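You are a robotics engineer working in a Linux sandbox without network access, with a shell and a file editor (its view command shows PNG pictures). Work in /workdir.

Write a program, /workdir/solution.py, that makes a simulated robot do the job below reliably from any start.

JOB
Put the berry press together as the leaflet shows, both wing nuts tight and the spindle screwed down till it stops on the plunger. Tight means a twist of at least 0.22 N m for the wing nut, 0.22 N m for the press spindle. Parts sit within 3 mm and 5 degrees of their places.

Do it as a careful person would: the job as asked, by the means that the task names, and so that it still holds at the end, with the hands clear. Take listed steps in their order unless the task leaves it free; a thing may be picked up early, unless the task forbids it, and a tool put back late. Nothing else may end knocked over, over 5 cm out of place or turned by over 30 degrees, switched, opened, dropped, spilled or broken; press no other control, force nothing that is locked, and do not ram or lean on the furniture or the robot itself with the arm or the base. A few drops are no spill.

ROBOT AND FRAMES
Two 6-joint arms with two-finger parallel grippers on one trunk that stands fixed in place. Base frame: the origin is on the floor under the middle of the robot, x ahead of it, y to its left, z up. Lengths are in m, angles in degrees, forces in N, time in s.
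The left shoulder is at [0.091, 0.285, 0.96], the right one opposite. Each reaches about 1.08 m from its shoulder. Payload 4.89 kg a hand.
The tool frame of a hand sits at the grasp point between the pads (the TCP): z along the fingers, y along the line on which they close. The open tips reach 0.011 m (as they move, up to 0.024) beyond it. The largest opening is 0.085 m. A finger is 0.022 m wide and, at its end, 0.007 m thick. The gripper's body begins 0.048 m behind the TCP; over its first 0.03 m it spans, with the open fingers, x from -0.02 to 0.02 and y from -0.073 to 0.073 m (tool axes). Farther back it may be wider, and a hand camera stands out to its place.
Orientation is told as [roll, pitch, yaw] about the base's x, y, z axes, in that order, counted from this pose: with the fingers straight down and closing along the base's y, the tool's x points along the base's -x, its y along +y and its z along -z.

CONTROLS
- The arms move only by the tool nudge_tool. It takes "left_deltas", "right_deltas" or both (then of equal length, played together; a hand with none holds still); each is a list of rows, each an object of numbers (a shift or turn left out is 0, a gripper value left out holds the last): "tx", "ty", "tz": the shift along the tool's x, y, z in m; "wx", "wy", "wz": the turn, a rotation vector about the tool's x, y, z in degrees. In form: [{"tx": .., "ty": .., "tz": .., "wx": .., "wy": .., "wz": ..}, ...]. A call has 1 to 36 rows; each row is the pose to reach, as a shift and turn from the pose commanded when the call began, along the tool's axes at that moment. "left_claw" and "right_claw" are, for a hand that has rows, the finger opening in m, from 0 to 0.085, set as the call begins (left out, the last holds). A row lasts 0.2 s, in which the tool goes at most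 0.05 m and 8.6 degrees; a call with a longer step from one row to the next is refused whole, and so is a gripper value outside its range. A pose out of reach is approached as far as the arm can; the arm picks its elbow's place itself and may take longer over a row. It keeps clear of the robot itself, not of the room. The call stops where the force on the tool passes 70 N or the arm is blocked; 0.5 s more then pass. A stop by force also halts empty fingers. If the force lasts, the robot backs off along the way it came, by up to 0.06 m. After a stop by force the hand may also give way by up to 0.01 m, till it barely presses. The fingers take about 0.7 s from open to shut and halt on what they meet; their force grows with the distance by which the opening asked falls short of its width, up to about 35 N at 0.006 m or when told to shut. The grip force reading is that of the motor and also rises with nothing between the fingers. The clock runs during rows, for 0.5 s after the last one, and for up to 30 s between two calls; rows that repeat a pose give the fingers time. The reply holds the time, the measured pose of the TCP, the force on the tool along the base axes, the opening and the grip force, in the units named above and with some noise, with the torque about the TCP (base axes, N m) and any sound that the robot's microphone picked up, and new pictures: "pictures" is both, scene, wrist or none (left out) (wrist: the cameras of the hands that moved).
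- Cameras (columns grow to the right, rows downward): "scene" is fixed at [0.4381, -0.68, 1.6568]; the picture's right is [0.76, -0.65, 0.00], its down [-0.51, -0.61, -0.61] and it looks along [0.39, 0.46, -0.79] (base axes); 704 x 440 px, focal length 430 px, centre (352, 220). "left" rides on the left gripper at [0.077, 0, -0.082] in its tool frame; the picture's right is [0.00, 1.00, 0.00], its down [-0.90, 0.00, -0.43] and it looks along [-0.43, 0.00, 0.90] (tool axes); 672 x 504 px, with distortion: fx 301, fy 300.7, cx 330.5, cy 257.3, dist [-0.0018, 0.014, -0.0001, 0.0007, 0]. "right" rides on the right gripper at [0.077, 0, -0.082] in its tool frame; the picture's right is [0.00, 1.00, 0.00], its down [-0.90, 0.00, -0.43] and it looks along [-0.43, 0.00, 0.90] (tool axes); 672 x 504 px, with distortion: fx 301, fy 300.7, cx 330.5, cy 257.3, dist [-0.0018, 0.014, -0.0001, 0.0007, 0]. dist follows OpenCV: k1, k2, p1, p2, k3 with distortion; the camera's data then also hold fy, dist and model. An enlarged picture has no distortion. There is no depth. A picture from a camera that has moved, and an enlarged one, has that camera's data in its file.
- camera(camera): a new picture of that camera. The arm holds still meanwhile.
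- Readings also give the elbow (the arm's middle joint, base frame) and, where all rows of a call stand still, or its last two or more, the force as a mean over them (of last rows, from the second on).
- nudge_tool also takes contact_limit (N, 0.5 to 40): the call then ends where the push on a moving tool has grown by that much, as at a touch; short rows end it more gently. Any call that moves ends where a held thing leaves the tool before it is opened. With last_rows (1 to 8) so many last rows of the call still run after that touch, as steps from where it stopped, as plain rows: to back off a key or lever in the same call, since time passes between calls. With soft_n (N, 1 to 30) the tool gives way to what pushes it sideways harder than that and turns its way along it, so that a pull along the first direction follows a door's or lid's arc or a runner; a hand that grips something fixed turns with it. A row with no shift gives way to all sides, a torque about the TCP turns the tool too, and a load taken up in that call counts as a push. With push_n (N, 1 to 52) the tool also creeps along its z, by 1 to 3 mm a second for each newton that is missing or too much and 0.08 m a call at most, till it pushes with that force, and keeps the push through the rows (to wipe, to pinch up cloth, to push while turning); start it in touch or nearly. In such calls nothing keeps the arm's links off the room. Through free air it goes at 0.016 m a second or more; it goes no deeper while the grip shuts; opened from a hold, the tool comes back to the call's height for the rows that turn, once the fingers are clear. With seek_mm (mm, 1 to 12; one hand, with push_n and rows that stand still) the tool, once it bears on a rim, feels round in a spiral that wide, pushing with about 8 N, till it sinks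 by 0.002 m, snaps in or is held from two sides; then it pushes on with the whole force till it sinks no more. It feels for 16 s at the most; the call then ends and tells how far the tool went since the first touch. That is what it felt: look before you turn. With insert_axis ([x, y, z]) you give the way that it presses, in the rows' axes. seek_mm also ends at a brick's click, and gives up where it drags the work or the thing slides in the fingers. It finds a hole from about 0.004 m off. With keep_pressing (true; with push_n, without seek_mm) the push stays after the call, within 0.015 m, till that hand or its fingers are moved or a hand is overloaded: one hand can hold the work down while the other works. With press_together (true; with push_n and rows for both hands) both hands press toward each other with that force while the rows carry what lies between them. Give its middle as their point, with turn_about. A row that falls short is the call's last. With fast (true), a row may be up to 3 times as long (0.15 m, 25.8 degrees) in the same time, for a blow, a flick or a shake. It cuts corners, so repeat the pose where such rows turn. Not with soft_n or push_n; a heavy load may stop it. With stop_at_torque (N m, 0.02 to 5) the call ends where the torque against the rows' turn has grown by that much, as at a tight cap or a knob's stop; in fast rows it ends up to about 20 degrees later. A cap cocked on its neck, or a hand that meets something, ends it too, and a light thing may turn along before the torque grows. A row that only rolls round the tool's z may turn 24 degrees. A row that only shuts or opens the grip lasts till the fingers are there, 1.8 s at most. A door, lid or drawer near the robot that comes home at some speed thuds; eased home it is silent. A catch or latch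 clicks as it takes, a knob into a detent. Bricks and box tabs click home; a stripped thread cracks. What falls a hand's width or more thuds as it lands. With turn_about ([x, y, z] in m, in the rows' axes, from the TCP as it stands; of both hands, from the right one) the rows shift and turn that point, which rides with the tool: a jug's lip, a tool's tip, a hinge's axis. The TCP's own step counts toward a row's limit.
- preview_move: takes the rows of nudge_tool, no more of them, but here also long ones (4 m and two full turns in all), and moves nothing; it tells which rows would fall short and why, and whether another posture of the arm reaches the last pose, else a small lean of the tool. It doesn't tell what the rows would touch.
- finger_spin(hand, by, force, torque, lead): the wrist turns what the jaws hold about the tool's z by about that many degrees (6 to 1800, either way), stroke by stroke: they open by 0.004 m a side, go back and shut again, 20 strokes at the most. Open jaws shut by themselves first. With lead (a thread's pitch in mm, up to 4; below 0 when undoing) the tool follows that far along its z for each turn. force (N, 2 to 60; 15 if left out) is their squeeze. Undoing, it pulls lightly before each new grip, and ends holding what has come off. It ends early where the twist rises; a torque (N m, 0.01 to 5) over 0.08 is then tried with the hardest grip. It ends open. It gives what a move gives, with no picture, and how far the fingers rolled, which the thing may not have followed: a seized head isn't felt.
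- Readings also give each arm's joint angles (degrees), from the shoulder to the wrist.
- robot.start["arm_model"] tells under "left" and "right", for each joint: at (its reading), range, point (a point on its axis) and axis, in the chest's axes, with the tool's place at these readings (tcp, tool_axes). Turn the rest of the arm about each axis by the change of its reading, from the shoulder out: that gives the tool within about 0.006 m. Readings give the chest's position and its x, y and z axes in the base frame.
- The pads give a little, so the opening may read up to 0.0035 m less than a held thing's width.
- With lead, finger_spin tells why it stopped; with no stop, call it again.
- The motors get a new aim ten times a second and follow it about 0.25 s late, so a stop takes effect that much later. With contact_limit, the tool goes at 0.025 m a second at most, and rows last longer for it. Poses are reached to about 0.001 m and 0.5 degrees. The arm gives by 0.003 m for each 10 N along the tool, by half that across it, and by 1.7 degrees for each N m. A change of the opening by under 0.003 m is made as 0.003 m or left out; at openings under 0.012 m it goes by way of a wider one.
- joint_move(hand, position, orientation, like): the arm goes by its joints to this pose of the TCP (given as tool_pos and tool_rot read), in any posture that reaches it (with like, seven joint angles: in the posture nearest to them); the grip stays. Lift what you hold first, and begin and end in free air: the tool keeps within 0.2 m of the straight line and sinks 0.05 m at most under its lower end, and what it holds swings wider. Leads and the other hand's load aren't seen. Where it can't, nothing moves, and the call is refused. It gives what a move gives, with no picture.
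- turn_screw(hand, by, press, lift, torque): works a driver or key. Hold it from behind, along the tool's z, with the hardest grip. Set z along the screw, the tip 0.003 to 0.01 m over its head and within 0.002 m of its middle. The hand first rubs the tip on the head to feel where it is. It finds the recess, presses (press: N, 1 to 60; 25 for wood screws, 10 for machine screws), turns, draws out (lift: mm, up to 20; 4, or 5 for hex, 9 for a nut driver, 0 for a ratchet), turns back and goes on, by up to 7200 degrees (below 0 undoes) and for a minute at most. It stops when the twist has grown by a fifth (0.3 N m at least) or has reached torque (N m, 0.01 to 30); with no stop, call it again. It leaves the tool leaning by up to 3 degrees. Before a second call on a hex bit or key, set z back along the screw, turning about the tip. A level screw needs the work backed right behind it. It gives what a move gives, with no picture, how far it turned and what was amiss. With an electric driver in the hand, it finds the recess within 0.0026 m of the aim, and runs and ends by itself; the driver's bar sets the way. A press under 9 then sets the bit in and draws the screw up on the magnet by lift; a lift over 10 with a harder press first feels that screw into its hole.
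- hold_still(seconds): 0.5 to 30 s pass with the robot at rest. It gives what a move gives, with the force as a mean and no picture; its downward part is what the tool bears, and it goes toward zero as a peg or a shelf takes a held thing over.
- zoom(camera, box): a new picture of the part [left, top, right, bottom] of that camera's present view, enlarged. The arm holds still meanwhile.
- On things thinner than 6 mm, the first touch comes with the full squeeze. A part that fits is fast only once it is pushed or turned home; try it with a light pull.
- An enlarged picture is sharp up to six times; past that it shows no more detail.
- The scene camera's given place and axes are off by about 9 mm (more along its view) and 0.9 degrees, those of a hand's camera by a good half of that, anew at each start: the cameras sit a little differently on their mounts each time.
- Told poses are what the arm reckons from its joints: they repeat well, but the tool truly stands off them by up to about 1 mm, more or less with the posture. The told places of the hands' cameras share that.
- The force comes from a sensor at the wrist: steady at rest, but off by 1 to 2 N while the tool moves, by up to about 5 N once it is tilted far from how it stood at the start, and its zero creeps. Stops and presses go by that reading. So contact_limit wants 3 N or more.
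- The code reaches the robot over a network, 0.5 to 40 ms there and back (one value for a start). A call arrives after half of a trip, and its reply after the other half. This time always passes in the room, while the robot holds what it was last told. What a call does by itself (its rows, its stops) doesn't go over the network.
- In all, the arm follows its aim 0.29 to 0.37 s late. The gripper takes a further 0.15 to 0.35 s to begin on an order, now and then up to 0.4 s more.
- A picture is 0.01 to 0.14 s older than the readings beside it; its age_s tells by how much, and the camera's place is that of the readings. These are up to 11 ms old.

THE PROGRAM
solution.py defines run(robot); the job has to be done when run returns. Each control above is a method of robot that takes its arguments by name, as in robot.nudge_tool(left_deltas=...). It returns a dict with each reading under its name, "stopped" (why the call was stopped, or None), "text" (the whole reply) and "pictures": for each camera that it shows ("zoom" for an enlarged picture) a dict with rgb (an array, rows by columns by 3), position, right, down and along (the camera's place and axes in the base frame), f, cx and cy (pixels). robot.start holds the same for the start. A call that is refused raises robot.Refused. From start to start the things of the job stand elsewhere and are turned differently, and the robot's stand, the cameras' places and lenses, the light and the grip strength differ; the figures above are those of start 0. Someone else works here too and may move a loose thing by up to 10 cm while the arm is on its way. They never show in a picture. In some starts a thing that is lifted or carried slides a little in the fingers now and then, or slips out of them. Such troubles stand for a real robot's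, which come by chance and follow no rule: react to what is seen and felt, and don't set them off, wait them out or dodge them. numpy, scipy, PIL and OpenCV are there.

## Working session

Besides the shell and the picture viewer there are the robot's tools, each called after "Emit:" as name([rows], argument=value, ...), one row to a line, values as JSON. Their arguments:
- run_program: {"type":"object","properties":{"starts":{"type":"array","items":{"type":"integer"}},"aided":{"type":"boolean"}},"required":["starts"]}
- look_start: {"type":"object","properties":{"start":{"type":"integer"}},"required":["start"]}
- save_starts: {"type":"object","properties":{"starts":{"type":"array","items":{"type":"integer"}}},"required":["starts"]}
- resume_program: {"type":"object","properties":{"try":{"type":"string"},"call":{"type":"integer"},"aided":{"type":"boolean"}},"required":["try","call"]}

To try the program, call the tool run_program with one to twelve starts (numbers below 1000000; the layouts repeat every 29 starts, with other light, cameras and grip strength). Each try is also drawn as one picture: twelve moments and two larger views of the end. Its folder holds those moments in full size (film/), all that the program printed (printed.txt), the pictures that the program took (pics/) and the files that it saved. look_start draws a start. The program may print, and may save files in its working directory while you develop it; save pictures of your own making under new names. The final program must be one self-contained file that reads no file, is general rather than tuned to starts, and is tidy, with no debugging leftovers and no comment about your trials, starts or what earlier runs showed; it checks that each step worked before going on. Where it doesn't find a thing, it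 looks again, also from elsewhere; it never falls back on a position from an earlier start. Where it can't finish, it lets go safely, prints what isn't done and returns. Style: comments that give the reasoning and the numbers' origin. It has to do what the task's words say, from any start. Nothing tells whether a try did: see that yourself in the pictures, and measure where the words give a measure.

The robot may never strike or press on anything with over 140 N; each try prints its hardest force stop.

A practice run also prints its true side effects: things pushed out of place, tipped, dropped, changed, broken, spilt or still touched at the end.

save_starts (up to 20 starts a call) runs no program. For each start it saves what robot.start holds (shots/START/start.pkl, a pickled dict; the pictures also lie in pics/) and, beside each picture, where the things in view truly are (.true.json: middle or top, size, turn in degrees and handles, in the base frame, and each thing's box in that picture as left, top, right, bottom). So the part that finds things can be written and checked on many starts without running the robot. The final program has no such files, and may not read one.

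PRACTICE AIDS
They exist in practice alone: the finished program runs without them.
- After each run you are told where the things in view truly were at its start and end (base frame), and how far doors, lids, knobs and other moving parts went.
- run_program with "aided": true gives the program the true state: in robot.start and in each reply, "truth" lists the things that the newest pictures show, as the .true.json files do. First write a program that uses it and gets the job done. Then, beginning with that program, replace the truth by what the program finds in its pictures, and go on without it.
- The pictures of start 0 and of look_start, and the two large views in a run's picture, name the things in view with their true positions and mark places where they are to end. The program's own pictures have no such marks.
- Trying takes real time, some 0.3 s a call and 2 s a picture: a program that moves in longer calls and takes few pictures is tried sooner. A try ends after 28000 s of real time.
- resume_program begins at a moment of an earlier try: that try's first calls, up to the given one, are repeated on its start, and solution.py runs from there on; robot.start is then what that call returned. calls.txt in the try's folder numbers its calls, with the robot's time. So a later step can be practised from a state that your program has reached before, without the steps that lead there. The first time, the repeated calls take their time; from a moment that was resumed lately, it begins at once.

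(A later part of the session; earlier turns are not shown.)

```bash
cd /workdir; cat src/p6_bench.py src/p7_hand.py
```

```text
# ------------------------------------------------------------------------------------------------ the bench

class Bench:
    """What is known about the table and the things on it, and how the hands get about among them."""

    def __init__(self, robot):
        self.left, self.right = Arm(robot, 'left'), Arm(robot, 'right')
        self.table, self.top = None, None       # the table's height, and the map's cells that belong to it
        self.things = {}                        # name: (solids, pose)
        self.busy = self.left                   # the arm that is over the table

    def at(self, name):
        return self.things[name][1]

    def others(self, *names):
        return [thing for name, thing in self.things.items() if name not in names]

    def gap(self, arm, T, opening, load=None, ignore=()):
        return least_gap(*arm.body(T, opening, load), self.others(*ignore))

    def free(self, arm, poses, opening, need, load=None, ignore=()):
        return all(arm.reaches(T) for T in poses) and all(self.gap(arm, T, opening, load, ignore) > need for T in poses)

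    def route(self, arm, start, goal, opening, load=None):
        """Rows from start to goal: straight if that is free, else over the lowest height that is."""
        def raised(T, height):
            T = shifted(T, max(height - T[2, 3], 0) * UP)
            roll = arm.posture(T)[1]
            for _ in range(40):                 # the reach shrinks with the height
                if arm.posture(T)[0] < STRETCH - 2 * MM:
                    break
                T = arm.rolled(T[:3, 3] - 5 * MM * toward(arm.heading(T[:3, 3])), T[:3, 2], roll)
            return T

        def leg_free(a, b, need):
            poses = arm.line(a, b, 8 * MM, 6.0)
            return all(arm.posture(T)[0] < STRETCH + 5 * MM and self.gap(arm, T, opening, load) > need for T in poses)

        leave, arrive = (min(self.gap(arm, T, opening, load) - 1.5 * MM, 12 * MM) for T in (start, goal))
        near = np.linalg.norm(goal[:3, 3] - start[:3, 3]) < 30 * MM
        if leg_free(start, goal, min(leave, arrive) if near else 12 * MM):
            return arm.line(start, goal)
        for height in np.arange(min(start[2, 3], goal[2, 3]) + 30 * MM, arm.base[2] + 0.28, 25 * MM):
            a, b = raised(start, height), raised(goal, height)
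            if leg_free(a, b, 18 * MM) and leg_free(start, a, leave) and leg_free(b, goal, arrive):
                # The arm lags and would cut the corners, so it rests a row at each.
                return arm.line(start, a) + [a] + arm.line(a, b) + [b] + arm.line(b, goal)
        return None

    def travel(self, arm, goal, opening=None, load=None):
        """Takes the hand to a pose; tells whether there was a free way. Only one arm is over the table at a time."""
        if self.busy not in (arm, None):
            other, self.busy = self.busy, None
            self.park(other)
        self.busy = arm
        wide = max(arm.width, 0) if opening is None else opening
        rows = self.route(arm, arm.aim, goal, wide, load)
        if rows is None:
            log('no route', show(arm.pose), show(goal))  #dev
            return False
        if not arm.follow(rows, opening):
            raise Slipped() if load is not None else Trouble(f'the {arm.side} arm was stopped: {arm.stopped}')
        return True

    def park(self, arm):
        """Takes a hand out of the other's way, to its own side in front of the table."""
        rest = shifted(DOWN, [0.42, -0.62 * arm.sign, arm.base[2] - 0.02])
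        if np.linalg.norm((arm.pose - rest)[:3, 3]) > 20 * MM and not self.travel(arm, rest):
            raise Trouble(f'the {arm.side} arm found no way back')

    def survey(self, arm):
        """Two rows of overlapping pictures of the arm's half of the table, from 0.1 m over the shoulders."""
        views = []
        lanes = np.arange(-0.68, 0, 0.22) if arm is self.right else np.arange(0.44, -0.1, -0.22)
        for x, lean, ys in ((0.72, 0, lanes), (0.80, 15, lanes[::-1])):
            for y in ys:
                goal = shifted(leaned(0, lean), [x, y, arm.base[2] + 0.1])
                if self.travel(arm, goal, 0.085):
                    views.append(arm.look())
        return views

    def chart_table(self, views):
        """The table's top is the wood round the pan; floor and leaflet are the big pale areas that bound it."""
        pale = (plan_view(views, 'metal', self.table) > 0.5).astype('u1')
        pale = cv2.morphologyEx(pale, cv2.MORPH_OPEN, np.ones((19, 19)))
        seen = plan_view(views, None, self.table) > 0.5
        wood = cv2.morphologyEx(((pale == 0) & seen).astype('u1'), cv2.MORPH_OPEN, np.ones((35, 35)))
        labels = cv2.connectedComponents(wood)[1]
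        self.top = labels == labels.flat[flat_distance(MAP, self.at('pan')[:3, 3]).argmin()]
        corners = cv2.boxPoints(cv2.minAreaRect((MAP[self.top][:, :2] / MM).astype('f4')))
        self.things['table'] = ([Solid(corners, -60, 0)], pose(self.table * UP))
        # The leaflet stands 0.26 m high and leans away; a wall on its foot line is on the safe side.
        inner = self.things['table'][0][0].gap(MAP.reshape(-1, 3) - 30 * MM * UP).reshape(pale.shape) < -25 * MM
        count, labels, stats, _ = cv2.connectedComponentsWithStats(pale * inner.astype('u1'))
        for k in range(1, count):
            if stats[k, cv2.CC_STAT_AREA] * CELL ** 2 > 0.008:
                corners = cv2.boxPoints(cv2.minAreaRect((MAP[labels == k][:, :2] / MM).astype('f4')))
                self.things[f'leaflet {k}'] = ([Solid(corners, 0, 260)], pose(self.table * UP))

    def room(self, *ignore):
        """For each cell of the map, how far it is from the table's edge and from all that stands on the table."""
        vacant = self.top.astype('u1')
        for solids, T in self.others('table', *ignore):
            for solid in solids:
                cells = (carry(T, solid.corners) - MAP[0, 0])[:, 1::-1] / CELL
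                cv2.fillConvexPoly(vacant, cv2.convexHull(cells.round().astype('i4')), 0)
        return cv2.distanceTransform(vacant, cv2.DIST_L2, 5) * CELL

    def viewpoint(self, arm, target, distance, yaw, lean, heading):
        """The tool pose that shows the target 16 degrees over the picture's middle, well clear of the fingers."""
        T = leaned(yaw, lean, heading)
        sight = (T @ CAMERA @ pose(turn=16 * X))[:3, 2]
        return shifted(T, target - distance * sight - carry(T, CAMERA[:3, 3]))

    def viewpoints(self, arm, target, distance):
        """Poses to look at a target from, the steepest first; each from another side than the one before."""
        heading = arm.heading(target)
        for lean in (0, 12, 24, 36, 48):
            for roll in (0, 70, -70, 140, -140):
                for farther in (0, 0.05, 0.1):
                    T = self.viewpoint(arm, target, distance + farther, heading + roll, lean, heading)
                    if self.free(arm, [T], 0.085, 20 * MM):
                        yield T
                        break

    def calibrate(self, arm, edges_of, guess, height, radius, yaws, signed):
        """Finds how the camera sits on the hand, from pictures of one thing from several sides; gives its pose."""
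        target = guess[:3, 3] + height * UP
        heading, views, singles = arm.heading(target), [], []
        for roll, lean, aside in ((-150, 0, 0), (-75, 25, -70), (0, 0, 0), (0, 35, 0), (75, 25, 70), (150, 0, 0)):
            for more, farther in product((0, 10, 20, 30), (0, 0.05)):
                swing = lean * toward(heading + aside) + more * toward(heading)
                T = self.viewpoint(arm, target, 0.26 + farther, heading + roll, np.linalg.norm(swing), bearing(swing))
                if self.free(arm, [T], 0.085, 20 * MM) and self.travel(arm, T, 0.085):
                    view = arm.look(target, radius + 15 * MM)
                    rough = scan_edges([view], edges_of, [guess @ spin(a) for a in yaws], square(16 * MM, 1.5 * MM), signed)
                    T, quality, _ = fit_edges([view], edges_of, rough, [3 * MM] * 3 + [1, 1, 2], signed=signed)
                    log('cal', view.n, show(T), round(quality, 2))  #dev
                    if quality > 0.4:
                        views.append(view)
                        singles.append(T)
                        guess, yaws = pose(guess[:3, 3], spin(bearing(T[:3, 0]))[:3, :3]), (0,)
                    break
        if len(views) < 4:
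            raise Trouble(f'the {arm.side} camera could not be calibrated')
        # First make the single fits agree, then fit all edges together.
        marks = [edges_of(view, T)[0][::5] for view, T in zip(views, singles)]
        shown = [view.pixels(carry(T, points)) for view, T, points in zip(views, singles, marks)]
        scale = np.array([5 * MM] * 3 + [0.01, 0.01, 2] + [4 * MM] * 3 + [0.6] * 3)

        def misses(z):
            T = nudged(guess, z * scale, np.eye(3))
            for view in views:
                view.remount((z * scale)[6:])
            return np.concatenate([(v.pixels(carry(T, p)) - s).ravel() for v, p, s in zip(views, marks, shown)] + [z])

        step = least_squares(misses, np.zeros(12), loss='soft_l1').x * scale
        T, quality, arm.mount = fit_edges(views, edges_of, nudged(guess, step * [1, 1, 1, 0, 0, 1, 0, 0, 0, 0, 0, 0], np.eye(3)),
                                          [3 * MM] * 3 + [0, 0, 1], reach=1 * MM, mount=step[6:], signed=signed)
        log('calibrated', arm.side, show(T), round(quality, 2), arm.mount * [1e3, 1e3, 1e3, 1, 1, 1])  #dev
        if quality < 0.4:
            raise Trouble(f'the {arm.side} camera could not be calibrated')
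        return T, views


# ------------------------------------------------------------------------------------------------ handling

FLAT = [2 * MM, 2 * MM, 0.3 * MM, 0, 0, 3]                  # the doubt about a part that rests on a known level,
ROLLING = [2 * MM, 2 * MM, 0.5 * MM, 3, 3, 3]               # about one that may have rolled or may lean,
THREADED = [1 * MM, 1 * MM, 2 * MM, 0.5, 0.5, 3]            # about one on its thread,
IN_PADS = [1.5 * MM, 0.4 * MM, 1.5 * MM, 0.5, 2, 0.5]       # and about one in the fingers, in tool axes


class Grip:
    """A way to hold a part: the tool's pose in the part's frame.

    The point `at` (mm) comes to lie between the pads, `depth` mm behind their tips. At yaw 0 the fingers close
    along the frame's y; `tilt` swings them about that line. `spare` is the gap at each pad before it shuts.
    """

    def __init__(self, at, yaw, width, depth, tilt=0, aside=0, spare=5, frame=np.eye(4), cost=None, least=None,
                 feels=False):
        self.width, self.opening = width * MM, (width + 2 * spare) * MM
        self.least = (width - 4.5 if least is None else least) * MM      # the pads give by up to 3.5 mm
        self.pose = (frame @ pose(np.array(at) * MM) @ spin(yaw) @ DOWN @ pose(turn=tilt * Y)
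                     @ pose([aside * MM, 0, depth * MM - tip_reach(self.width)]))
        self.cost, self.feels = abs(tilt) / 5 if cost is None else cost, feels

    def holds(self, arm):
        return self.least < arm.width < self.width + 4 * MM


def backed(T, by=40 * MM):
    return T @ pose([0, 0, -by])


def kind_of(name):
    return name.rstrip(' 0123456789')


def middle_of(solids):
    return (np.min([s.low for s in solids], 0) + np.max([s.high for s in solids], 0)) / 2


def radius_of(solids, flat=False):
    corners = np.vstack([s.corners for s in solids]) - middle_of(solids)
    return np.linalg.norm(corners[:, :2] if flat else corners, axis=1).max()


def postures(kind, rough):
    """The poses in which a part may be resting where it was spotted."""
    if kind == 'wing nut':
        # On its barrel, with the wings level or with one of them on the table (17.5 degrees); or standing.
        lying = [rough @ spin(yaw) @ pose([0, 12 * MM, NUT_RADIUS * MM], 90 * X) @ spin(roll)
                 for yaw in range(0, 360, 12) for roll in (0, 17.5, -17.5)]
        return lying + [rough @ spin(yaw) for yaw in range(0, 180, 10)]
    if kind == 'spindle':
        return [shifted(rough, SPINDLE_FOOT * MM * UP) @ spin(yaw) for yaw in range(90, 270, 6)]
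    return [rough @ spin(yaw) for yaw in ((0, -2, 2) if kind == 'crossbar' else (0,))]


class Hands(Bench):
    """Finding, taking, carrying and setting down."""

    held = None                 # the tool's pose in the frame of the part that it holds

    def middle(self, name):
        solids, T = self.things[name]
        return carry(T, middle_of(solids))

    def close_up(self, arm, solids, T, margin):
        return arm.look(carry(T, middle_of(solids)), radius_of(solids) + margin)

    def refit(self, arm, name, span, doubt, yaws=(0,), least=0.35):
        """Measures a known part in a close-up, near where it is believed to be; tells whether it is there."""
        solids, T = self.things[name]
        view, others, middle = self.close_up(arm, solids, T, span + 4 * MM), self.others(name, 'table'), self.middle(name)
        edges_of = lambda v, S: visible_edges(v, solids, S, others)
        guesses = [pose(middle, yaw * UP) @ shifted(T, -middle) for yaw in yaws]
        shifts = square(span, 1.25 * MM)
        if doubt is THREADED:
            shifts = np.vstack([square(2 * MM, MM) + z * UP for z in np.arange(-span, span, MM)])
        S, quality, _ = fit_edges([view], edges_of, scan_edges([view], edges_of, guesses, shifts), doubt, reach=1.5 * MM)
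        log('refit', name, view.n, show(S), 'moved', ((S - T)[:3, 3] * 1000).round(1), round(quality, 2))  #dev
        if quality > least:
            self.things[name] = (solids, S)
        return quality > least

    def sight(self, arm, name):
        """Looks for a loose part from up to three sides, within 0.14 m of where it was; tells whether it is there."""
        solids, kind = self.things[name][0], kind_of(name)
        last = self.middle(name)
        for T in islice(self.viewpoints(arm, last, 0.16 + radius_of(solids)), 3):
            if not self.travel(arm, T, 0.085):
                continue
            rough = spot([arm.look()], kind, self.table, (self.room(name, 'block') > 5 * MM) & (flat_distance(MAP, last) < 0.14))
            if rough is None:
                continue
            guesses = postures(kind, rough)
            self.things[name] = (solids, guesses[0])
            view, others = self.close_up(arm, solids, guesses[0], 15 * MM), self.others(name, 'table')
            edges_of = lambda v, S: visible_edges(v, solids, S, others)
            T = scan_edges([view], edges_of, guesses, square(9 * MM, 1.5 * MM))
            T, quality, _ = fit_edges([view], edges_of, T, ROLLING if kind == 'wing nut' else FLAT)
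            log('sight', name, view.n, show(rough), show(T), 'from last', ((rough[:3, 3] - last) * 1000).round(), round(quality, 2))  #dev
            if quality > 0.4:
                self.things[name] = (solids, T)
                return True
        return False

    def locate(self, name):
        """Measures a loose part afresh, as it may have been moved; if need be the whole table is searched."""
        solids, kind = self.things[name][0], kind_of(name)
        nearest = lambda: min((self.right, self.left), key=lambda arm: flat_distance(self.middle(name), arm.base))
        if self.sight(nearest(), name):
            return
        views = self.survey(self.left) + self.survey(self.right)
        allowed = self.room(name, 'block') > 5 * MM
        for _ in range(4):
            rough = spot(views, kind, self.table, allowed)
            if rough is None:
                break
            self.things[name] = (solids, postures(kind, rough)[0])
            if self.sight(nearest(), name):
                return
            allowed = allowed & (flat_distance(MAP, rough[:3, 3]) > 40 * MM)
        raise Trouble(f'the {kind} was not found')

    def ease(self, arm, T, grip, rise, ignore):
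        """How much room (mm) the open hand has at a pose and on its way there; None if it can't work there."""
        poses = [T, backed(T, 20 * MM), backed(T)]
        if not all(arm.reaches(S) for S in poses + [shifted(T, rise * UP)]):
            return None
        if self.gap(arm, T, grip.opening, ignore=ignore) < 0.5 * MM:
            return None
        gap = min(self.gap(arm, S, grip.opening, ignore=(*ignore, 'table')) for S in poses)
        return None if gap < 1.5 * MM else min(gap / MM, 10) - abs(arm.posture(T)[1]) / 100

    def plan(self, arm, name, grips, goals, lift, drop, ignore=(), start=None):
        """The grip and the goal that leave the most room where the part is taken and where it is put, or None."""
        best, start = (-np.inf, None), self.at(name) if start is None else start
        for grip in sorted(grips, key=lambda g: g.cost):
            if 20 - grip.cost < best[0]:
                break
            first = self.ease(arm, start @ grip.pose, grip, lift, (name,))
            for goal in goals if first is not None else ():
                second = self.ease(arm, goal @ grip.pose, grip, drop, (name, *ignore))
                if second is not None and first + second - grip.cost > best[0]:
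                    best = (first + second - grip.cost, (grip, goal))
                if second is not None and second > 8.5:
                    break
        return best[1]

    def clear_spots(self, name, radius, arms):
        """A few places on the table with `radius` free round them, the handiest for the given arms first."""
        room, cells = self.room(name)[::10, ::10], MAP[::10, ::10] + self.table * UP
        # A small thing may skid 30 mm when a grip fails, so up to 45 mm more room are worth a longer way.
        cost = np.max([flat_distance(cells, arm.base) for arm in arms], 0) + flat_distance(cells, self.at(name)[:3, 3]) / 8 \
            - 4 * np.minimum(room - radius, 45 * MM)
        chosen = []
        for p in cells[room > radius][cost[room > radius].argsort()]:
            if all(flat_distance(p, q) > 50 * MM for q in chosen) and len(chosen) < 14:
                chosen.append(p)
        return chosen

    def take(self, arm, name, grip, lift):
        """Grips a part and lifts it; tells whether it was there."""
        if not self.travel(arm, backed(self.at(name) @ grip.pose), grip.opening):
            return False
        if not self.refit(arm, name, 2.5 * MM, FLAT, least=0.3):
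            return False
        pick = self.at(name) @ grip.pose
        arm.move(backed(pick, 20 * MM))
        if arm.move(pick, contact_limit=6) or np.linalg.norm((arm.pose - pick)[:3, 3]) < 2 * MM:
            if grip.feels:
                # The pads have to reach right down: feel for the table, then rise by what they lengthen as they shut.
                arm.move(shifted(pick, -6 * MM * UP), shift=1.5 * MM, contact_limit=4)
                longer = (tip_reach(grip.width) - tip_reach(arm.width)) * -pick[2, 2]
                arm.move(shifted(pick, (arm.pose[2, 3] - pick[2, 3] + longer + 0.2 * MM) * UP))
            arm.claw(0)
            if grip.holds(arm):
                self.held = inv(self.at(name)) @ arm.pose
                arm.move(shifted(arm.aim, lift * UP), shift=15 * MM)
                return True
        self.let_go(arm, grip)
        return False

    def in_hand(self, arm, name, grip):
        """Measures how a part sits in the fingers now. The pads leave it free to slide and swing between them."""
        solids, others, held = self.things[name][0], self.others(name, 'table'), self.held
        self.things[name] = (solids, arm.pose @ inv(held))
        if not grip.holds(arm):
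            raise Slipped(f'the {kind_of(name)} slipped out of the fingers')
        view = self.close_up(arm, solids, self.at(name), 10 * MM)

        def edges_of(v, tool):
            points, tangents = visible_edges(v, solids, tool @ inv(held), others)
            return carry(inv(held), points), tangents @ held[:3, :3]

        axes = arm.pose[:3, :3]
        doubt = np.array(IN_PADS) * [1, 1, 1, 6 if name == 'hoop' else 1, 1, 1]
        tool, quality, _ = fit_edges([view], edges_of, arm.pose, doubt, axes, reach=1.5 * MM)
        log('in hand', name, view.n, show(inv(arm.pose) @ tool), round(quality, 2))  #dev
        if quality < 0.6:
            swung = [arm.pose @ pose(turn=a * Y) for a in range(-15, 16, 3)]
            rough = scan_edges([view], edges_of, swung, square(10 * MM, MM, axes[:, 0], axes[:, 2]))
            slid, better, _ = fit_edges([view], edges_of, rough, doubt, axes, reach=1.5 * MM)
            log('   slid?', show(inv(arm.pose) @ slid), round(better, 2))  #dev
            if better > quality + 0.1:
                tool = slid
        self.held = held @ inv(tool) @ arm.pose

    def bring(self, arm, name, grip, goal):
        """Carries the held part to a pose in free air and lines it up there."""
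        self.in_hand(arm, name, grip)
        solids, T = self.things.pop(name)
        try:
            arrived = self.travel(arm, goal @ self.held, load=carry(inv(self.held), skin(solids)))
        finally:
            self.things[name] = (solids, arm.pose @ inv(self.held))
        if not arrived:
            raise Trouble(f'there is no free way for the {kind_of(name)}')
        self.in_hand(arm, name, grip)
        arm.settle(goal @ self.held)

    def lower(self, arm, goal, limit=9):
        """Lowers the held part till something bears it; tells how far short of the goal that was."""
        T = goal @ self.held
        arm.move(shifted(T, -2.5 * MM * UP), contact_limit=limit)
        log('short %.1f' % ((arm.pose - T)[2, 3] * 1000))  #dev
        return (arm.pose - T)[2, 3]

    def seat(self, arm, name, grip, goal, drop):
        """Sets the held part into its place from `drop` above. If it bears on a rim it feels for the hole."""
        for _ in range(3):
            self.bring(arm, name, grip, shifted(goal, drop * UP))
            short = self.lower(arm, goal)
            if short > 3 * MM and grip.holds(arm):
                arm.play([arm.aim] * 3, push_n=10, seek_mm=5, insert_axis=list(-arm.pose[2, :3]))
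                log(arm.reply['text'].split('\n')[-1])  #dev
                short = self.lower(arm, goal) if (arm.pose - goal @ self.held)[2, 3] < short - 1.5 * MM else short
            if short < 3 * MM and grip.holds(arm):
                self.things[name] = (self.things[name][0], goal)
                return
            arm.move(shifted(arm.aim, (drop - short) * UP), shift=15 * MM)
        raise Trouble(f'the {kind_of(name)} would not go into its place')

    def let_go(self, arm, grip):
        arm.claw(grip.opening)
        self.held = None
        arm.move(backed(arm.aim), shift=15 * MM)

    def transfer(self, arm, name, grip, goal, lift, drop):
        """Takes a part to a goal and lets go of it; tells whether it is seen there afterwards."""
        log('TRANSFER', arm.side, name, show(self.at(name)), '->', show(goal), 'grip', show(grip.pose))  #dev
        if not self.take(arm, name, grip, lift):
            return False
        self.seat(arm, name, grip, goal, drop)
        self.let_go(arm, grip)
        return self.refit(arm, name, 2.5 * MM, ROLLING, least=0.3)
```

```bash
cd /workdir; cat src/p8_job.py
```

```text
# ------------------------------------------------------------------------------------------------ the job

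def low_grip(frame, yaw, width, tilt, **more):
    """A grip on a small thing that lies on the table, at the origin of `frame`, with the pads 1 mm over the table.

    A tilted pad reaches down with one corner only, so that corner goes beside the thing's middle.
    """
    lean = np.radians(abs(tilt))
    aside = np.sign(tilt) * min(8.0, abs(tilt) / 2.5)
    return Grip((0, 0, 1 + (11 - abs(aside)) * np.sin(lean) + 2 * np.cos(lean)), yaw, width, 2, tilt, aside, frame=frame, **more)


def table_frame(T):
    """For a nut on its side, perhaps rolled onto a wing: a level frame on the table under its base, y along its axis."""
    return pose(T[:3, 3] - NUT_RADIUS * MM * UP, (bearing(T[:3, 2]) - 90) * UP)


def nut_shifts(T):
    """Grips on each pair of opposite sides of a lying nut's outline. They only serve to move it about."""
    sides = ((0, WING_TIP, 90, NUT_SPAN), (0.5, 15.5, 66, 40.3), (-3, 14, 41, 36.3), (0, 11.7, 0, 23.5))
    return [low_grip(inv(T) @ table_frame(T) @ pose([side * x * MM, y * MM, 0]), flip + side * yaw, width, tilt, spare=4, least=10)
            for x, y, yaw, width in sides for side in ((1, -1) if 0 < yaw < 90 else (1,)) for flip in (0, 180)
            for tilt in (0, 15, -15, 30, -30, 45, -45, 55, -55)]


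def nut_raises(T):
    """Grips across the wing tips, leaning toward the nut's top, so that they still serve when it stands."""
    return [low_grip(inv(T) @ table_frame(T) @ pose([0, WING_TIP * MM, 0]), 90 * side, NUT_SPAN, side * tilt,
                     cost=abs(tilt - 25) / 5, feels=True)
            for side in (1, -1) for tilt in (15, 25, 35, 45)]


# The staves by the posts are held by their edges, as no finger fits between stave and post; the others by their
# faces, as no finger fits between two staves.
STAVE_EDGES = [Grip((0, 0, 86), yaw, 22, 10) for yaw in (0, 180)]
STAVE_FACES = [Grip((0, 0, 86), yaw, 12, 10, spare=4) for yaw in (90, -90)]
HOOP_GRIPS = [Grip((0, 57.5, 8), yaw, 23, 6, frame=spin(a)) for a in range(0, 360, 30) for yaw in (0, 180)]
PLUNGER_GRIPS = [Grip((0, 0, 104), yaw, 39.8, 10, tilt) for yaw in range(0, 360, 30) for tilt in (0, 15, -15)]
BAR_GRIPS = [Grip((0, 0, 8), yaw, 30, 5) for yaw in (0, 180)] + \
            [low_grip(pose((BAR_HEIGHT + 1) * MM * UP), yaw, 28, tilt, cost=2 + abs(tilt) / 5)
             for yaw in range(0, 360, 15) for tilt in (0, 15, -15, 25, -25, 35, -35, 45, -45)]
NUT_GRIPS = [Grip((0, 0, 6), yaw, 2 * NUT_RADIUS, 3, spare=6) for yaw in (0, 180)]
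HUB_GRIPS = [Grip((0, 0, 87), yaw, 22, 7, spare=8) for yaw in (0, 180)]
LEANING_HUB_GRIPS = [Grip((0, 0, 87), yaw + off, 22, 7, tilt) for yaw in (0, 180) for off in (22, -22)
                     for tilt in (10, -10, 15, -15, 20, -20, 25, -25, 30, -30)]


def all_round(T, step=30):
    return [T @ spin(a) for a in range(0, 360, step)]


class Job(Hands):
    """The leaflet's steps."""

    def look_round(self):
        """Finds the table and all parts, and calibrates both hand cameras."""
        left, right = self.left, self.right
        views = self.survey(right)
        self.set_wood(right, views, right.base[2] - 0.2)
        # Only at the table's true height do all pictures put the thin hoop in one place and at its size.
        tone, (height,), *shape, _, _ = LOOKS['hoop']
        self.table = max(right.base[2] - np.arange(0.14, 0.32, 0.01),
                         key=lambda z: best_match(plan_view(views, tone, z + height * MM), *shape)[0])
        self.things['pan'] = ([rod(118, 0, POST_TOP)], self.must(spot(views, 'pan', self.table), 'pan'))
        T, close = self.calibrate(right, ring_edges_alone, self.at('pan'), RING_TOP * MM, 70 * MM, range(0, 30, 3), True)
        self.table = T[2, 3]
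        for view in views:
            view.remount(right.mount)
        self.things['pan'] = (PAN, self.orient_pan(T, views + close))
        more = self.survey(left)
        self.set_wood(left, more, self.table)
        self.chart_table(views + more)
        for name in ('rack 0', 'rack 1'):
            self.things[name] = (FULL_RACK, self.must(spot(more, 'rack', self.table, self.room() > 35 * MM), 'stave rack'))
        front, rear = sorted(('rack 0', 'rack 1'), key=lambda name: self.at(name)[0, 3])
        rack_edges = lambda name: lambda v, S: visible_edges(v, FULL_RACK, S, self.others(name, 'table'))
        T, close = self.calibrate(left, rack_edges(front), self.at(front), 60 * MM, 110 * MM, (-2, -1, 0, 1, 2), False)
        for view in more:
            view.remount(left.mount)
        guesses = [pose([*self.at(rear)[:2, 3], T[2, 3]], T[:3, :3]) @ spin(a) for a in (-2, -1, 0, 1, 2)]
        S = scan_edges(more, rack_edges(rear), guesses, square(15 * MM, 1.5 * MM))
        S, quality, _ = fit_edges(more + close, rack_edges(rear), S, FLAT)
        log('rack', show(S), quality)  #dev
        left.level = self.table - T[2, 3]
        left.aim = shifted(left.aim, left.level * UP)
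        self.slots = []
        for name, rack in ((front, T), (rear, S)):
            self.things[name] = (RACK, shifted(rack, (self.table - rack[2, 3]) * UP))
            self.slots += [self.at(name) @ slot(k) for k in range(6)]
        for k, T in enumerate(self.slots):
            self.things[f'stave {k}'] = (STAVE, T)
        for name, solids in (('hoop', HOOP), ('plunger', PLUNGER), ('crossbar', BAR), ('spindle', SPINDLE)):
            rough = self.must(spot(views, name, self.table, self.room() > 10 * MM), name)
            self.things[name] = (solids, postures(name, rough)[0])
        self.things['block'] = (SPINDLE_BLOCK, pose(rough[:3, 3]))
        for name in ('wing nut 0', 'wing nut 1'):
            rough = spot(more, 'wing nut', self.table, self.room() > 8 * MM)
            log('nut score', spot.score)  #dev
            self.things[name] = (NUT, postures('wing nut', self.must(rough, 'wing nut'))[0])
        for name, (solids, T) in self.things.items(): name[:5] != 'stave' and log(name, show(T))  #dev

    def pan_reach(self, T):
        """How far from the right arm's foot the farthest work on the pan lies."""
        posts = carry(T, np.outer([1, -1], POST_X * MM * X))
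        return max(*flat_distance(posts, self.right.base), flat_distance(T[:3, 3], self.right.base) + SOCKET_RADIUS * MM)

    def drag_plan(self):
        """The shortest free pull that brings the pan in reach: the poses of the shut hand at its start and end."""
        arm, T = self.right, self.at('pan')
        room, others = self.room('pan'), self.others('pan', 'table')
        outline = carry(T, np.vstack([solid.corners for solid in PAN[:3]]))
        for length, aside in product(np.arange(0.02, 0.2, 0.01), (0, 12, -12, 24, -24, 36, -36, 48, -48, 60, -60)):
            way = toward(arm.heading(T[:3, 3]) + 180 + aside)
            goal = shifted(T, length * way)
            if self.pan_reach(goal) > WORK_REACH - 8 * MM or room.flat[flat_distance(MAP, goal[:3, 3]).argmin()] < 0.115:
                continue
            gaps = [least_gap(outline + s * way, np.zeros(len(outline)), others) for s in np.linspace(0, length, 8)]
            if min(gaps) < min(12 * MM, gaps[0] - MM):
                continue
            # The shut fingers meet the ring's inner wall 33 mm from its middle, with their tips 8 mm over its floor.
            hook = T[:3, 3] + 33 * MM * way + (PAN_FLOOR * MM + 8 * MM + tip_reach(0)) * UP
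            poses = [arm.rolled(hook, -UP, roll) for roll in range(-150, 151, 15)]
            pulls = [(shifted(S, -10 * MM * way), S, shifted(S, length * way)) for S in poses]
            clearance = lambda a, b, c: min(least_gap(*arm.body(a, 0), [(POSTS, T)]), least_gap(*arm.body(b, 0), [(POSTS, T)]),
                                            self.gap(arm, b, 0, ignore=['pan']), self.gap(arm, c, 0, ignore=['pan']))
            a, b, c = max(pulls, key=lambda pull: clearance(*pull))
            if clearance(a, b, c) > 6 * MM and arm.reaches(backed(a)):
                return a, c, goal
        raise Trouble('the pan is out of reach and hemmed in')

    def sight_pan(self):
        """Measures the pan afresh by its ring, from two sides."""
        arm, views, (_, T) = self.right, [], self.things['pan']
        self.things['pan'] = ([rod(118, 0, POST_TOP)], T)
        for S in self.viewpoints(arm, T[:3, 3] + RING_TOP * MM * UP, 0.26):
            if len(views) < 2 and self.travel(arm, S, 0.085):
                views.append(arm.look(T[:3, 3] + RING_TOP * MM * UP, 150 * MM))
                S = scan_edges(views[-1:], ring_edges_alone, [T @ spin(a) for a in range(-15, 15, 3)], square(18 * MM, 1.5 * MM), True)
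                T, quality, _ = fit_edges(views, ring_edges_alone, S, FLAT, signed=True)
                log('pan', views[-1].n, show(T), quality)  #dev
        if quality < 0.4:
            raise Trouble('the pan was not found')
        self.things['pan'] = (PAN, self.orient_pan(shifted(T, (self.table - T[2, 3]) * UP), views))

    def draw_pan_near(self):
        """Slides the pan along the table till the right hand reaches all of it with the fingers straight down."""
        arm = self.right
        for _ in range(4):
            if self.pan_reach(self.at('pan')) < WORK_REACH:
                return
            start, end, goal = self.drag_plan()
            log('DRAG', show(start), show(end))  #dev
            arm.claw(0)
            if self.travel(arm, backed(start)) and arm.move(start, contact_limit=8):
                arm.move(end, shift=6 * MM)
                self.things['pan'] = (PAN, shifted(goal, (arm.pose - end)[:3, 3] * [1, 1, 0]))
                arm.move(shifted(arm.aim, -15 * MM * unit((end - start)[:3, 3])))
            arm.move(shifted(arm.aim, (start[2, 3] + 0.2 - arm.aim[2, 3]) * UP))
            self.sight_pan()
        raise Trouble('the pan would not slide')

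    def racked(self):
        """The staves that are not in the pan yet, the nearest to the right arm first."""
        names = [name for name in self.things if kind_of(name) == 'stave' and name not in self.done]
        return sorted(names, key=lambda name: flat_distance(self.middle(name), self.right.base))

    def pass_staves(self):
        """The left hand moves staves that the right one can't reach into empty slots that it can."""
        handy = lambda name, T: any(self.ease(self.right, T @ g.pose, g, 30 * MM, [name]) is not None for g in STAVE_FACES)
        for name in [name for name in self.racked() if not handy(name, self.at(name))]:
            empty = [T for T in self.slots if handy(name, T)
                     and all(flat_distance(T[:3, 3], self.middle(other)) > 15 * MM for other in self.racked())]
            plan = self.plan(self.left, name, STAVE_EDGES + STAVE_FACES, [S for T in empty for S in all_round(T, 180)], 30 * MM, 24 * MM)
            if plan and not self.transfer(self.left, name, *plan, 30 * MM, 24 * MM):
                raise Trouble('stave not passed')

    def set_staves(self):
        for k in (0, 6, 1, 2, 3, 4, 5, 7, 8, 9, 10, 11):
            for _ in range(4):
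                grips, goals = STAVE_FACES if k % 6 else STAVE_EDGES, all_round(self.at('pan') @ socket(k), 180)
                plans = ((name, self.plan(self.right, name, grips, goals, 30 * MM, 28 * MM)) for name in self.racked())
                name, plan = next((found for found in plans if found[1]), (None, None))
                if plan is None:
                    self.pass_staves()
                elif self.transfer(self.right, name, *plan, 30 * MM, 28 * MM):
                    self.done.append(name)
                    break
                else:
                    raise Trouble('stave not set')
            else:
                raise Trouble('a stave could not be set')

    def install(self, name, grips, height, step, drop):
        """Puts a part on the pan's axis, `height` mm over the table."""
        for _ in range(4):
            self.locate(name)
            plan = self.plan(self.right, name, grips, all_round(self.at('pan') @ pose(height * MM * UP), step), 20 * MM, drop)
            if plan is None:
                raise Trouble(f'the {name} is out of reach')
            if self.transfer(self.right, name, *plan, 20 * MM, drop):
                return
        raise Trouble(f'the {name} could not be put on')

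    def set_hoop(self):
        self.install('hoop', HOOP_GRIPS, HOOP_SEAT, 30, 20 * MM)

    def set_plunger(self):
        self.install('plunger', PLUNGER_GRIPS, PAN_FLOOR, 30, 0.115)

    def set_crossbar(self):
        self.install('crossbar', BAR_GRIPS, SHOULDER, 180, 38 * MM)

    def regrip(self, name, grips, opening, rise, look, first):
        """Lets go of a part on its thread, turns the hand back as far as the wrist goes and grips it again."""
        arm, now = self.right, self.right.pose @ inv(self.held)
        self.things[name] = (self.things[name][0], pose([*(now if first else self.at(name))[:2, 3], now[2, 3]], bearing(now[:3, 0]) * UP))
        arm.claw(opening)
        self.held = None
        if look and not self.refit(arm, name, 4 * MM, THREADED, range(-30, 31, 6)):
            raise Slipped(f'the {kind_of(name)} is not on its thread')
        upright = pose(self.at(name)[:3, 3], bearing(self.at(name)[:3, 0]) * UP)
        T = max((upright @ grip.pose for grip in grips if arm.reaches(upright @ grip.pose)), key=lambda S: arm.posture(S)[1])
        clear = backed(arm.aim, rise)
        over = arm.rolled(backed(T, rise)[:3, 3], -UP, arm.posture(clear)[1])
        rows = arm.line(arm.aim, clear) + arm.line(clear, over) + arm.rolls(over, arm.posture(over)[1] - arm.posture(T)[1], ROW_ROLL)
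        if not arm.follow(rows + rows[-1:] + arm.line(rows[-1], T, 12 * MM)):
            raise Trouble(f'the hand was stopped at the {kind_of(name)}')
        arm.claw(0)
        if not grips[0].holds(arm):
            raise Slipped(f'the {kind_of(name)} is not on its thread')
        self.held = inv(upright) @ arm.pose

    def tighten(self, grip):
        """Turns on in small steps; tells whether the twist reached its mark before the wrist its end."""
        arm = self.right
        zero = arm.twist()
        while arm.posture(arm.pose)[1] > -STROKE_END and grip.holds(arm):
            arm.follow(arm.rolls(arm.aim, 2.5, 3))
            if arm.torque[2] - zero > 0.75 * TWIST and arm.twist() - zero > TWIST:
                return True
        return False

    def screw(self, name, grips, opening, rise, seat):
        """Screws the held part down, in half turns of the wrist, till it is tight `seat` mm over the table."""
        arm, seated = self.right, False
        for stroke in range(60):
            if seated and self.tighten(grips[0]):
                self.things[name] = (self.things[name][0], arm.pose @ inv(self.held))
                self.let_go(arm, grips[0])
                self.refit(arm, name, 3 * MM, THREADED, range(-30, 31, 6))
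                return
            if angle_between(arm.pose[:3, 2], -UP) < 4:
                rows = arm.rolls(arm.aim, arm.posture(arm.aim)[1] + STROKE_END, 15)
                seated = not arm.follow(rows, push_n=4, stop_at_torque=0.12)
            self.regrip(name, grips, opening, rise, stroke % 4 == 0 or seated, stroke == 0)
            log('STROKE', stroke, 'over seat %.1f' % ((self.at(name)[2, 3] - self.table) * 1000 - seat))  #dev
        raise Trouble(f'the {kind_of(name)} did not come tight')

    def stand_nut(self, name):
        """Gets a nut to stand, wings up, where the right hand can take it."""
        for _ in range(8):
            self.locate(name)
            T = self.at(name)
            if T[2, 2] > 0.9:
                if any(self.ease(self.right, T @ g.pose, g, 20 * MM, [name]) is not None for g in NUT_GRIPS):
                    return
                raise Trouble('standing nut out of reach')
            plan = self.raise_plan(name) or self.shift_plan(name, nut_shifts(T), lambda goal: self.raise_plan(name, goal))
            if plan is None:
                raise Trouble('a wing nut lies where no hand can take it')
            self.transfer(plan[0], name, *plan[1:], 20 * MM, 15 * MM)
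        raise Trouble('a wing nut would not stand')

    def set_nut(self, k):
        name, arm = f'wing nut {k}', self.right
        post = self.at('pan') @ pose([(1 - 2 * k) * POST_X * MM, 0, NUT_START * MM])
        for _ in range(4):
            self.stand_nut(name)
            plan = self.plan(arm, name, NUT_GRIPS, all_round(post), 20 * MM, 15 * MM)
            if plan and self.take(arm, name, plan[0], 20 * MM):
                self.seat(arm, name, *plan, 15 * MM)
                self.screw(name, NUT_GRIPS, 56 * MM, 0, SHOULDER + BAR_HEIGHT)
                return
        raise Trouble('a wing nut could not be put on')

    def set_spindle(self):
        arm, boss = self.right, self.at('pan') @ pose(SPINDLE_START * MM * UP)
        for _ in range(4):
            self.locate('spindle')
            plan = self.plan(arm, 'spindle', HUB_GRIPS + LEANING_HUB_GRIPS, all_round(boss), 42 * MM, 15 * MM)
            if plan and self.take(arm, 'spindle', plan[0], 42 * MM):
                self.seat(arm, 'spindle', *plan, 15 * MM)
                self.screw('spindle', HUB_GRIPS, 38 * MM, 22 * MM, PAN_FLOOR + PLUNGER_HEIGHT)
                return
        raise Trouble('the spindle could not be put in')

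    def raise_plan(self, name, start=None):
        """Which arm can stand a lying nut up, and how, at a place from which the right hand can take it."""
        for arm in (self.right, self.left):
            goals = [pose(p, yaw * UP) for p in self.clear_spots(name, 42 * MM, (arm, self.right))
                     if self.right.reaches(shifted(DOWN, p + 80 * MM * UP)) for yaw in range(0, 360, 30)]
            plan = self.plan(arm, name, nut_raises(self.at(name) if start is None else start), goals, 20 * MM, 15 * MM, start=start)
            if plan:
                return arm, *plan
        return None

    def shift_plan(self, name, grips, handy):
        """Which arm can move a part on the table to a place and turn for which `handy` holds, and how."""
        solids, T = self.things[name]
        about = shifted(T, -carry(T, middle_of(solids)) * [1, 1, 0] - self.table * UP)
        for arm in (self.right, self.left):
            usable = [g for g in grips if self.ease(arm, T @ g.pose, g, 20 * MM, (name,)) is not None]
            spots = self.clear_spots(name, radius_of(solids, flat=True) + 25 * MM, (arm, self.right)) if usable else []
            for p, yaw in product(spots, range(0, 360, 30)):
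                plan = self.plan(arm, name, usable, [pose(p, yaw * UP) @ about], 20 * MM, 15 * MM)
                if plan and handy(plan[1]):
                    return arm, *plan
        return None

    @staticmethod
    def must(T, name):
        if T is None:
            raise Trouble(f'the {name} was not found')
        return T

    @staticmethod
    def set_wood(arm, views, table):
        arm.wood = wood_colour(views, table)
        for view in views:
            view.wood = arm.wood

    @staticmethod
    def orient_pan(T, views):
        """The ring looks the same every 30 degrees; the posts and the spout tell which way the pan faces."""
        def shows(S, tone, points):
            total = 0.0
            for view in views:
                at = view.pixels(carry(S, np.array(points) * MM))[None]
                total += (sample(view.tone(tone), at) * sample(clear_of_hand(view), at) * view.inside(at)).sum()
            return total

        posts = [(side * POST_X, 0, z) for side in (1, -1) for z in range(SHOULDER, POST_TOP, 3)]
        T = max((T @ spin(30 * k) for k in range(6)), key=lambda S: shows(S, 'metal', posts))
        return max((T, T @ spin(180)), key=lambda S: shows(S, 'red', [(0, -r, 40) for r in range(128, 146, 3)]))


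def ring_edges_alone(view, T):
    return ring_edges(view, T, posts=[])


WORK_REACH, STROKE_END, TWIST, HOOP_SEAT, NUT_START, SPINDLE_START = 0.862, 160, 0.4, 128, 202, 198


def run(robot):
    robot = Counted(robot)  #dev
    job = Job(robot)
    job.done = []
    steps = [('finding the parts', job.look_round), ('drawing the pan near', job.draw_pan_near),
             ('the staves', job.set_staves), ('the hoop', job.set_hoop), ('the plunger', job.set_plunger),
             ('the crossbar', job.set_crossbar), ('the first wing nut', lambda: job.set_nut(0)),
             ('the second wing nut', lambda: job.set_nut(1)), ('the spindle', job.set_spindle),
             ('clearing the hands', lambda: job.park(job.busy))]
    for k, (name, step) in enumerate(steps):
        if skip(job, robot, k): continue  #dev
        try:
            step()
        except (Trouble, robot.Refused) as trouble:
            log('GAVE UP', traceback.format_exc())  #dev
            print(f'Gave up: {trouble}. Not done:', ', '.join(name for name, _ in steps[k:]))
            return
```

```bash
cd /workdir; ls runs | tail -8; cat dev/lg.sh; cat dev/xr.py; grep -n "short\|STROKE\|seek\|refit\|twist" runs/020*/log.txt | cut -c1-220 | tail -40
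```

```text
013_start22
014_start22
015_start22
016_start22
017_start22
018_start22
019_start22
020_start22
#!/bin/bash
# lg.sh run [tail] : the log without arm lines
d=$(ls -d /workdir/runs/$1*); echo $d; cat $d/printed.txt; grep -v "^   [rl] t\|^cal " $d/log.txt | sed 's/  */ /g' | cut -c1-150 | tail -${2:-60}
def raw(arm, rows, claw=None, **o):
    call = {f'{arm.side}_deltas': [dict(zip(ROW_KEYS, map(float, r))) for r in rows]}
    if claw is not None: call[f'{arm.side}_claw'] = claw
    arm.read(arm.robot.nudge_tool(**call, **o)); log_arm(arm, arm.pose, claw, str(o) + ' roll %.0f' % arm.posture(arm.pose)[1] + ' T' + str(arm.torque))
def rolls(by, dz=0, step=20, rest=1):
    n = int(np.ceil(abs(by) / step))
    r = [(0, 0, dz * k / n, 0, 0, by * k / n) for k in range(1, n + 1)]
    return r + r[-1:] * rest
def fs(R, **o):
    r = R.robot.finger_spin(hand=R.side, **o); R.read(r); log_arm(R, R.pose, None, str(o) + ' roll %.0f' % R.posture(R.pose)[1])
    log([l for l in r['text'].split('\n') if not l.startswith(('left', 'right_', 'chest', 't:'))], [k for k in r if not k.startswith(('left', 'right_'))])
def peek(R): return R.look(R.pose[:3,3] - .02*UP, .04)
7:refit wing nut 0 3 [983.9 141.7 748.2  89.3 -14.2  14.1] moved [-0.1  0.   0.1] 0.46
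21:short 0.2
24:refit wing nut 0 6 [677.4 332.3 748.   88.7 -13.3  11.7] moved [-2.7  0.6 -0.1] 0.87
29:refit wing nut 0 9 [678.2 330.7 748.1  89.7 -12.2  11.8] moved [ 0.1 -0.4 -0. ] 0.44
43:short -0.4
46:refit wing nut 0 12 [638.7 281.7 738.9   0.1   0.1  62.1] moved [-1.3  1.7 -0.2] 0.65
51:refit wing nut 0 15 [639.  279.  739.2   0.3   0.3  60.6] moved [-1.2 -1.   0. ] 0.92
61:short 6.3
62:   r t713 [706.3 -82.8 967.6] err [-0.2  0.  -6.9] [-0.5  0.9  0.9] F [-16.6  -9.3   9.1] Tz 0.050 w 17.9  {'push_n': 10, 'seek_mm': 5, 'insert_axis': [np.float64(0.006981260297961673), np.float64(-0.01221670311555462
65:short -0.6
68:refit wing nut 0 18 [ 707.   -81.2  941.1    0.     0.3 -144.5] moved [0.3 0.4 1.9] 0.9
71:STROKE 0 over seat 8.0
74:refit wing nut 0 19 [706.4 -80.4 940.5   0.    0.1 134.2] moved [-0.6  0.8 -0.3] 0.87
77:STROKE 1 over seat 7.4
78:twist [np.float64(-0.03), np.float64(-0.03), np.float64(-0.02), np.float64(-0.02), np.float64(-0.02)]
195:STROKE 2 over seat 6.1
200:STROKE 3 over seat 5.5
203:refit wing nut 0 20 [ 707.   -79.5  937.8   -0.1    0.1 -121.5] moved [ 0.6  0.9 -0.3] 0.79
206:STROKE 4 over seat 4.7
211:STROKE 5 over seat 3.9
216:STROKE 6 over seat 3.3
221:STROKE 7 over seat 2.6
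224:refit wing nut 0 21 [ 708.9  -76.1  935.2   -0.2    0.1 -119.9] moved [ 1.9  3.4 -0.4] 0.71
```

```bash
cd /workdir; f=$(ls runs/020*/log.txt); n=$(grep -n "short 6" $f | head -1 | cut -d: -f1); sed -n "$((n-10)),$((n+22))p" $f | cut -c1-230
```

```text
refit wing nut 0 15 [639.  279.  739.2   0.3   0.3  60.6] moved [-1.2 -1.   0. ] 0.92
   r t681 [639.3 278.6 784.9] err [-0.  -0.3 -1.2] [-0.   0.   0.1] F [-0.1  0.2  0.3] Tz -0.010 w 30.4    
   r t683 [639.1 278.6 765.4] err [-0.1 -0.3 -0.7] [-0.   0.   0.1] F [-0.1  0.5  0.5] Tz -0.020 w 30.4  {'contact_limit': 6}  
   r t684 [639.1 278.6 765.4] err [-0.  -0.2 -0.3] [-0.   0.  -0.4] F [0.  0.7 0.5] Tz 0.000 w 17.9 c0   
   r t685 [639.2 279.1 785.9] err [0.1 0.3 0.2] [-0.   0.  -0.4] F [-0.2  0.1 -1. ] Tz -0.030 w 17.9    
in hand wing nut 0 16 [ 0.6  0.7  0.7  0.4  0.4 -0.1] 0.91
   r t693 [706.  -81.3 983. ] err [-0.6  0.1  0. ] [-0.2 -0.5 -0. ] F [ 0.1 -0.2  0.4] Tz -0.010 w 17.9    
in hand wing nut 0 17 [-0.6  0.   0.2  0.2  0.2 -0. ] 0.86
   r t694 [706.8 -82.  982.9] err [ 0.   0.1 -0.3] [-0.2  0.1 -0. ] F [-0.3  0.2  0. ] Tz 0.000 w 17.9    
   r t695 [706.5 -82.8 974.5] err [-0.3 -0.7  8.8] [-0.2  0.1 -0. ] F [ 0.  -0.2 -0.1] Tz -0.020 w 17.9  {'contact_limit': 9} stopped in row 2 (right hand): the force on the tool changed by as much as was asked; the commanded pose
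short 6.3
   r t713 [706.3 -82.8 967.6] err [-0.2  0.  -6.9] [-0.5  0.9  0.9] F [-16.6  -9.3   9.1] Tz 0.050 w 17.9  {'push_n': 10, 'seek_mm': 5, 'insert_axis': [np.float64(0.006981260297961673), np.float64(-0.012216703115554624), np.float6
chest axes: [[1.0, 0.0, 0.0007], [0.0, 1.0, 0.0003], [-0.0007, -0.0002, 1.0]]
   r t714 [706.2 -82.9 967.6] err [-0.6 -0.8  1.9] [-0.2  0.6  0.4] F [-18.8 -10.9  12.2] Tz 0.040 w 17.9  {'contact_limit': 9}  
short -0.6
   r t718 [707.  -81.2 966.3] err [ 0.5  1.3 -0.3] [-0.   0.   0.1] F [-12.6  -6.3   3.9] Tz 0.040 w 17.9  {'push_n': 4, 'stop_at_torque': 0.12}  
   r t720 [706.9 -81.2 966.3] err [-0.1  0.   0. ] [0. 0. 0.] F [-0.1  0.1 -0.1] Tz 0.000 w 55.6 c56   
refit wing nut 0 18 [ 707.   -81.2  941.1    0.     0.3 -144.5] moved [0.3 0.4 1.9] 0.9
   r t724 [710.8 -79.9 966.8] err [ 3.8  1.3 -1.2] [ 0.6 -0.5 -0.4] F [0.3 0.2 0. ] Tz 0.000 w 55.6    
   r t725 [710.1 -78.9 966.8] err [ 1.2  1.7 -0.6] [ 0.4 -0.2 -0.1] F [-1.9  2.6  0.2] Tz -0.020 w 17.9 c0   
STROKE 0 over seat 8.0
   r t728 [709.7 -84.7 966.4] err [ 0.8 -4.1 -1. ] [-0.9 -0.3 96.7] F [-3.8 -0.3  1.2] Tz -0.020 w 17.9  {'push_n': 4, 'stop_at_torque': 0.12} stopped in row 7 (right hand): the torque grew by the amount asked; the commanded pose 
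   r t730 [709.7 -84.8 966.4] err [ 0.  -0.1  0. ] [0. 0. 0.] F [ 0.3  0.3 -0.1] Tz -0.010 w 55.6 c56   
refit wing nut 0 19 [706.4 -80.4 940.5   0.    0.1 134.2] moved [-0.6  0.8 -0.3] 0.87
   r t734 [706.4 -79.7 967. ] err [-0.   0.8 -0.3] [ 0.1 -0.1  0.5] F [-0.3  0.1 -0.2] Tz -0.010 w 55.6    
   r t735 [705.6 -80.8 967.2] err [-0.8 -0.7  0. ] [-0.1  0.1  0.2] F [-2.1 -2.1  0.5] Tz -0.020 w 17.9 c0   
STROKE 1 over seat 7.4
twist [np.float64(-0.03), np.float64(-0.03), np.float64(-0.02), np.float64(-0.02), np.float64(-0.02)]
   r t741 [705.6 -80.7 967.2] err [-0.8 -0.6  0. ] [-0.1  0.1  0. ] F [-2.5 -2.  -0.1] Tz 0.030 w 17.9    
   r t742 [705.7 -80.7 967.2] err [-0.3 -0.3  0. ] [-0.   0.1  0.2] F [-2.1 -2.1 -0.3] Tz 0.020 w 17.9    
   r t743 [705.7 -80.7 967.1] err [-0.2 -0.2 -0.1] [-0.1  0.1 -0.1] F [-2.4 -2.   0. ] Tz 0.020 w 17.9    
   r t744 [705.7 -80.7 967.1] err [-0.1 -0.1 -0. ] [-0.   0.1  0.2] F [-2.3 -1.9  0.5] Tz 0.020 w 17.9    
   r t746 [705.8 -80.6 967.1] err [ 0.1  0.1 -0. ] [-0.   0.  -0.1] F [-2.5 -1.7  0. ] Tz 0.020 w 17.9    
```

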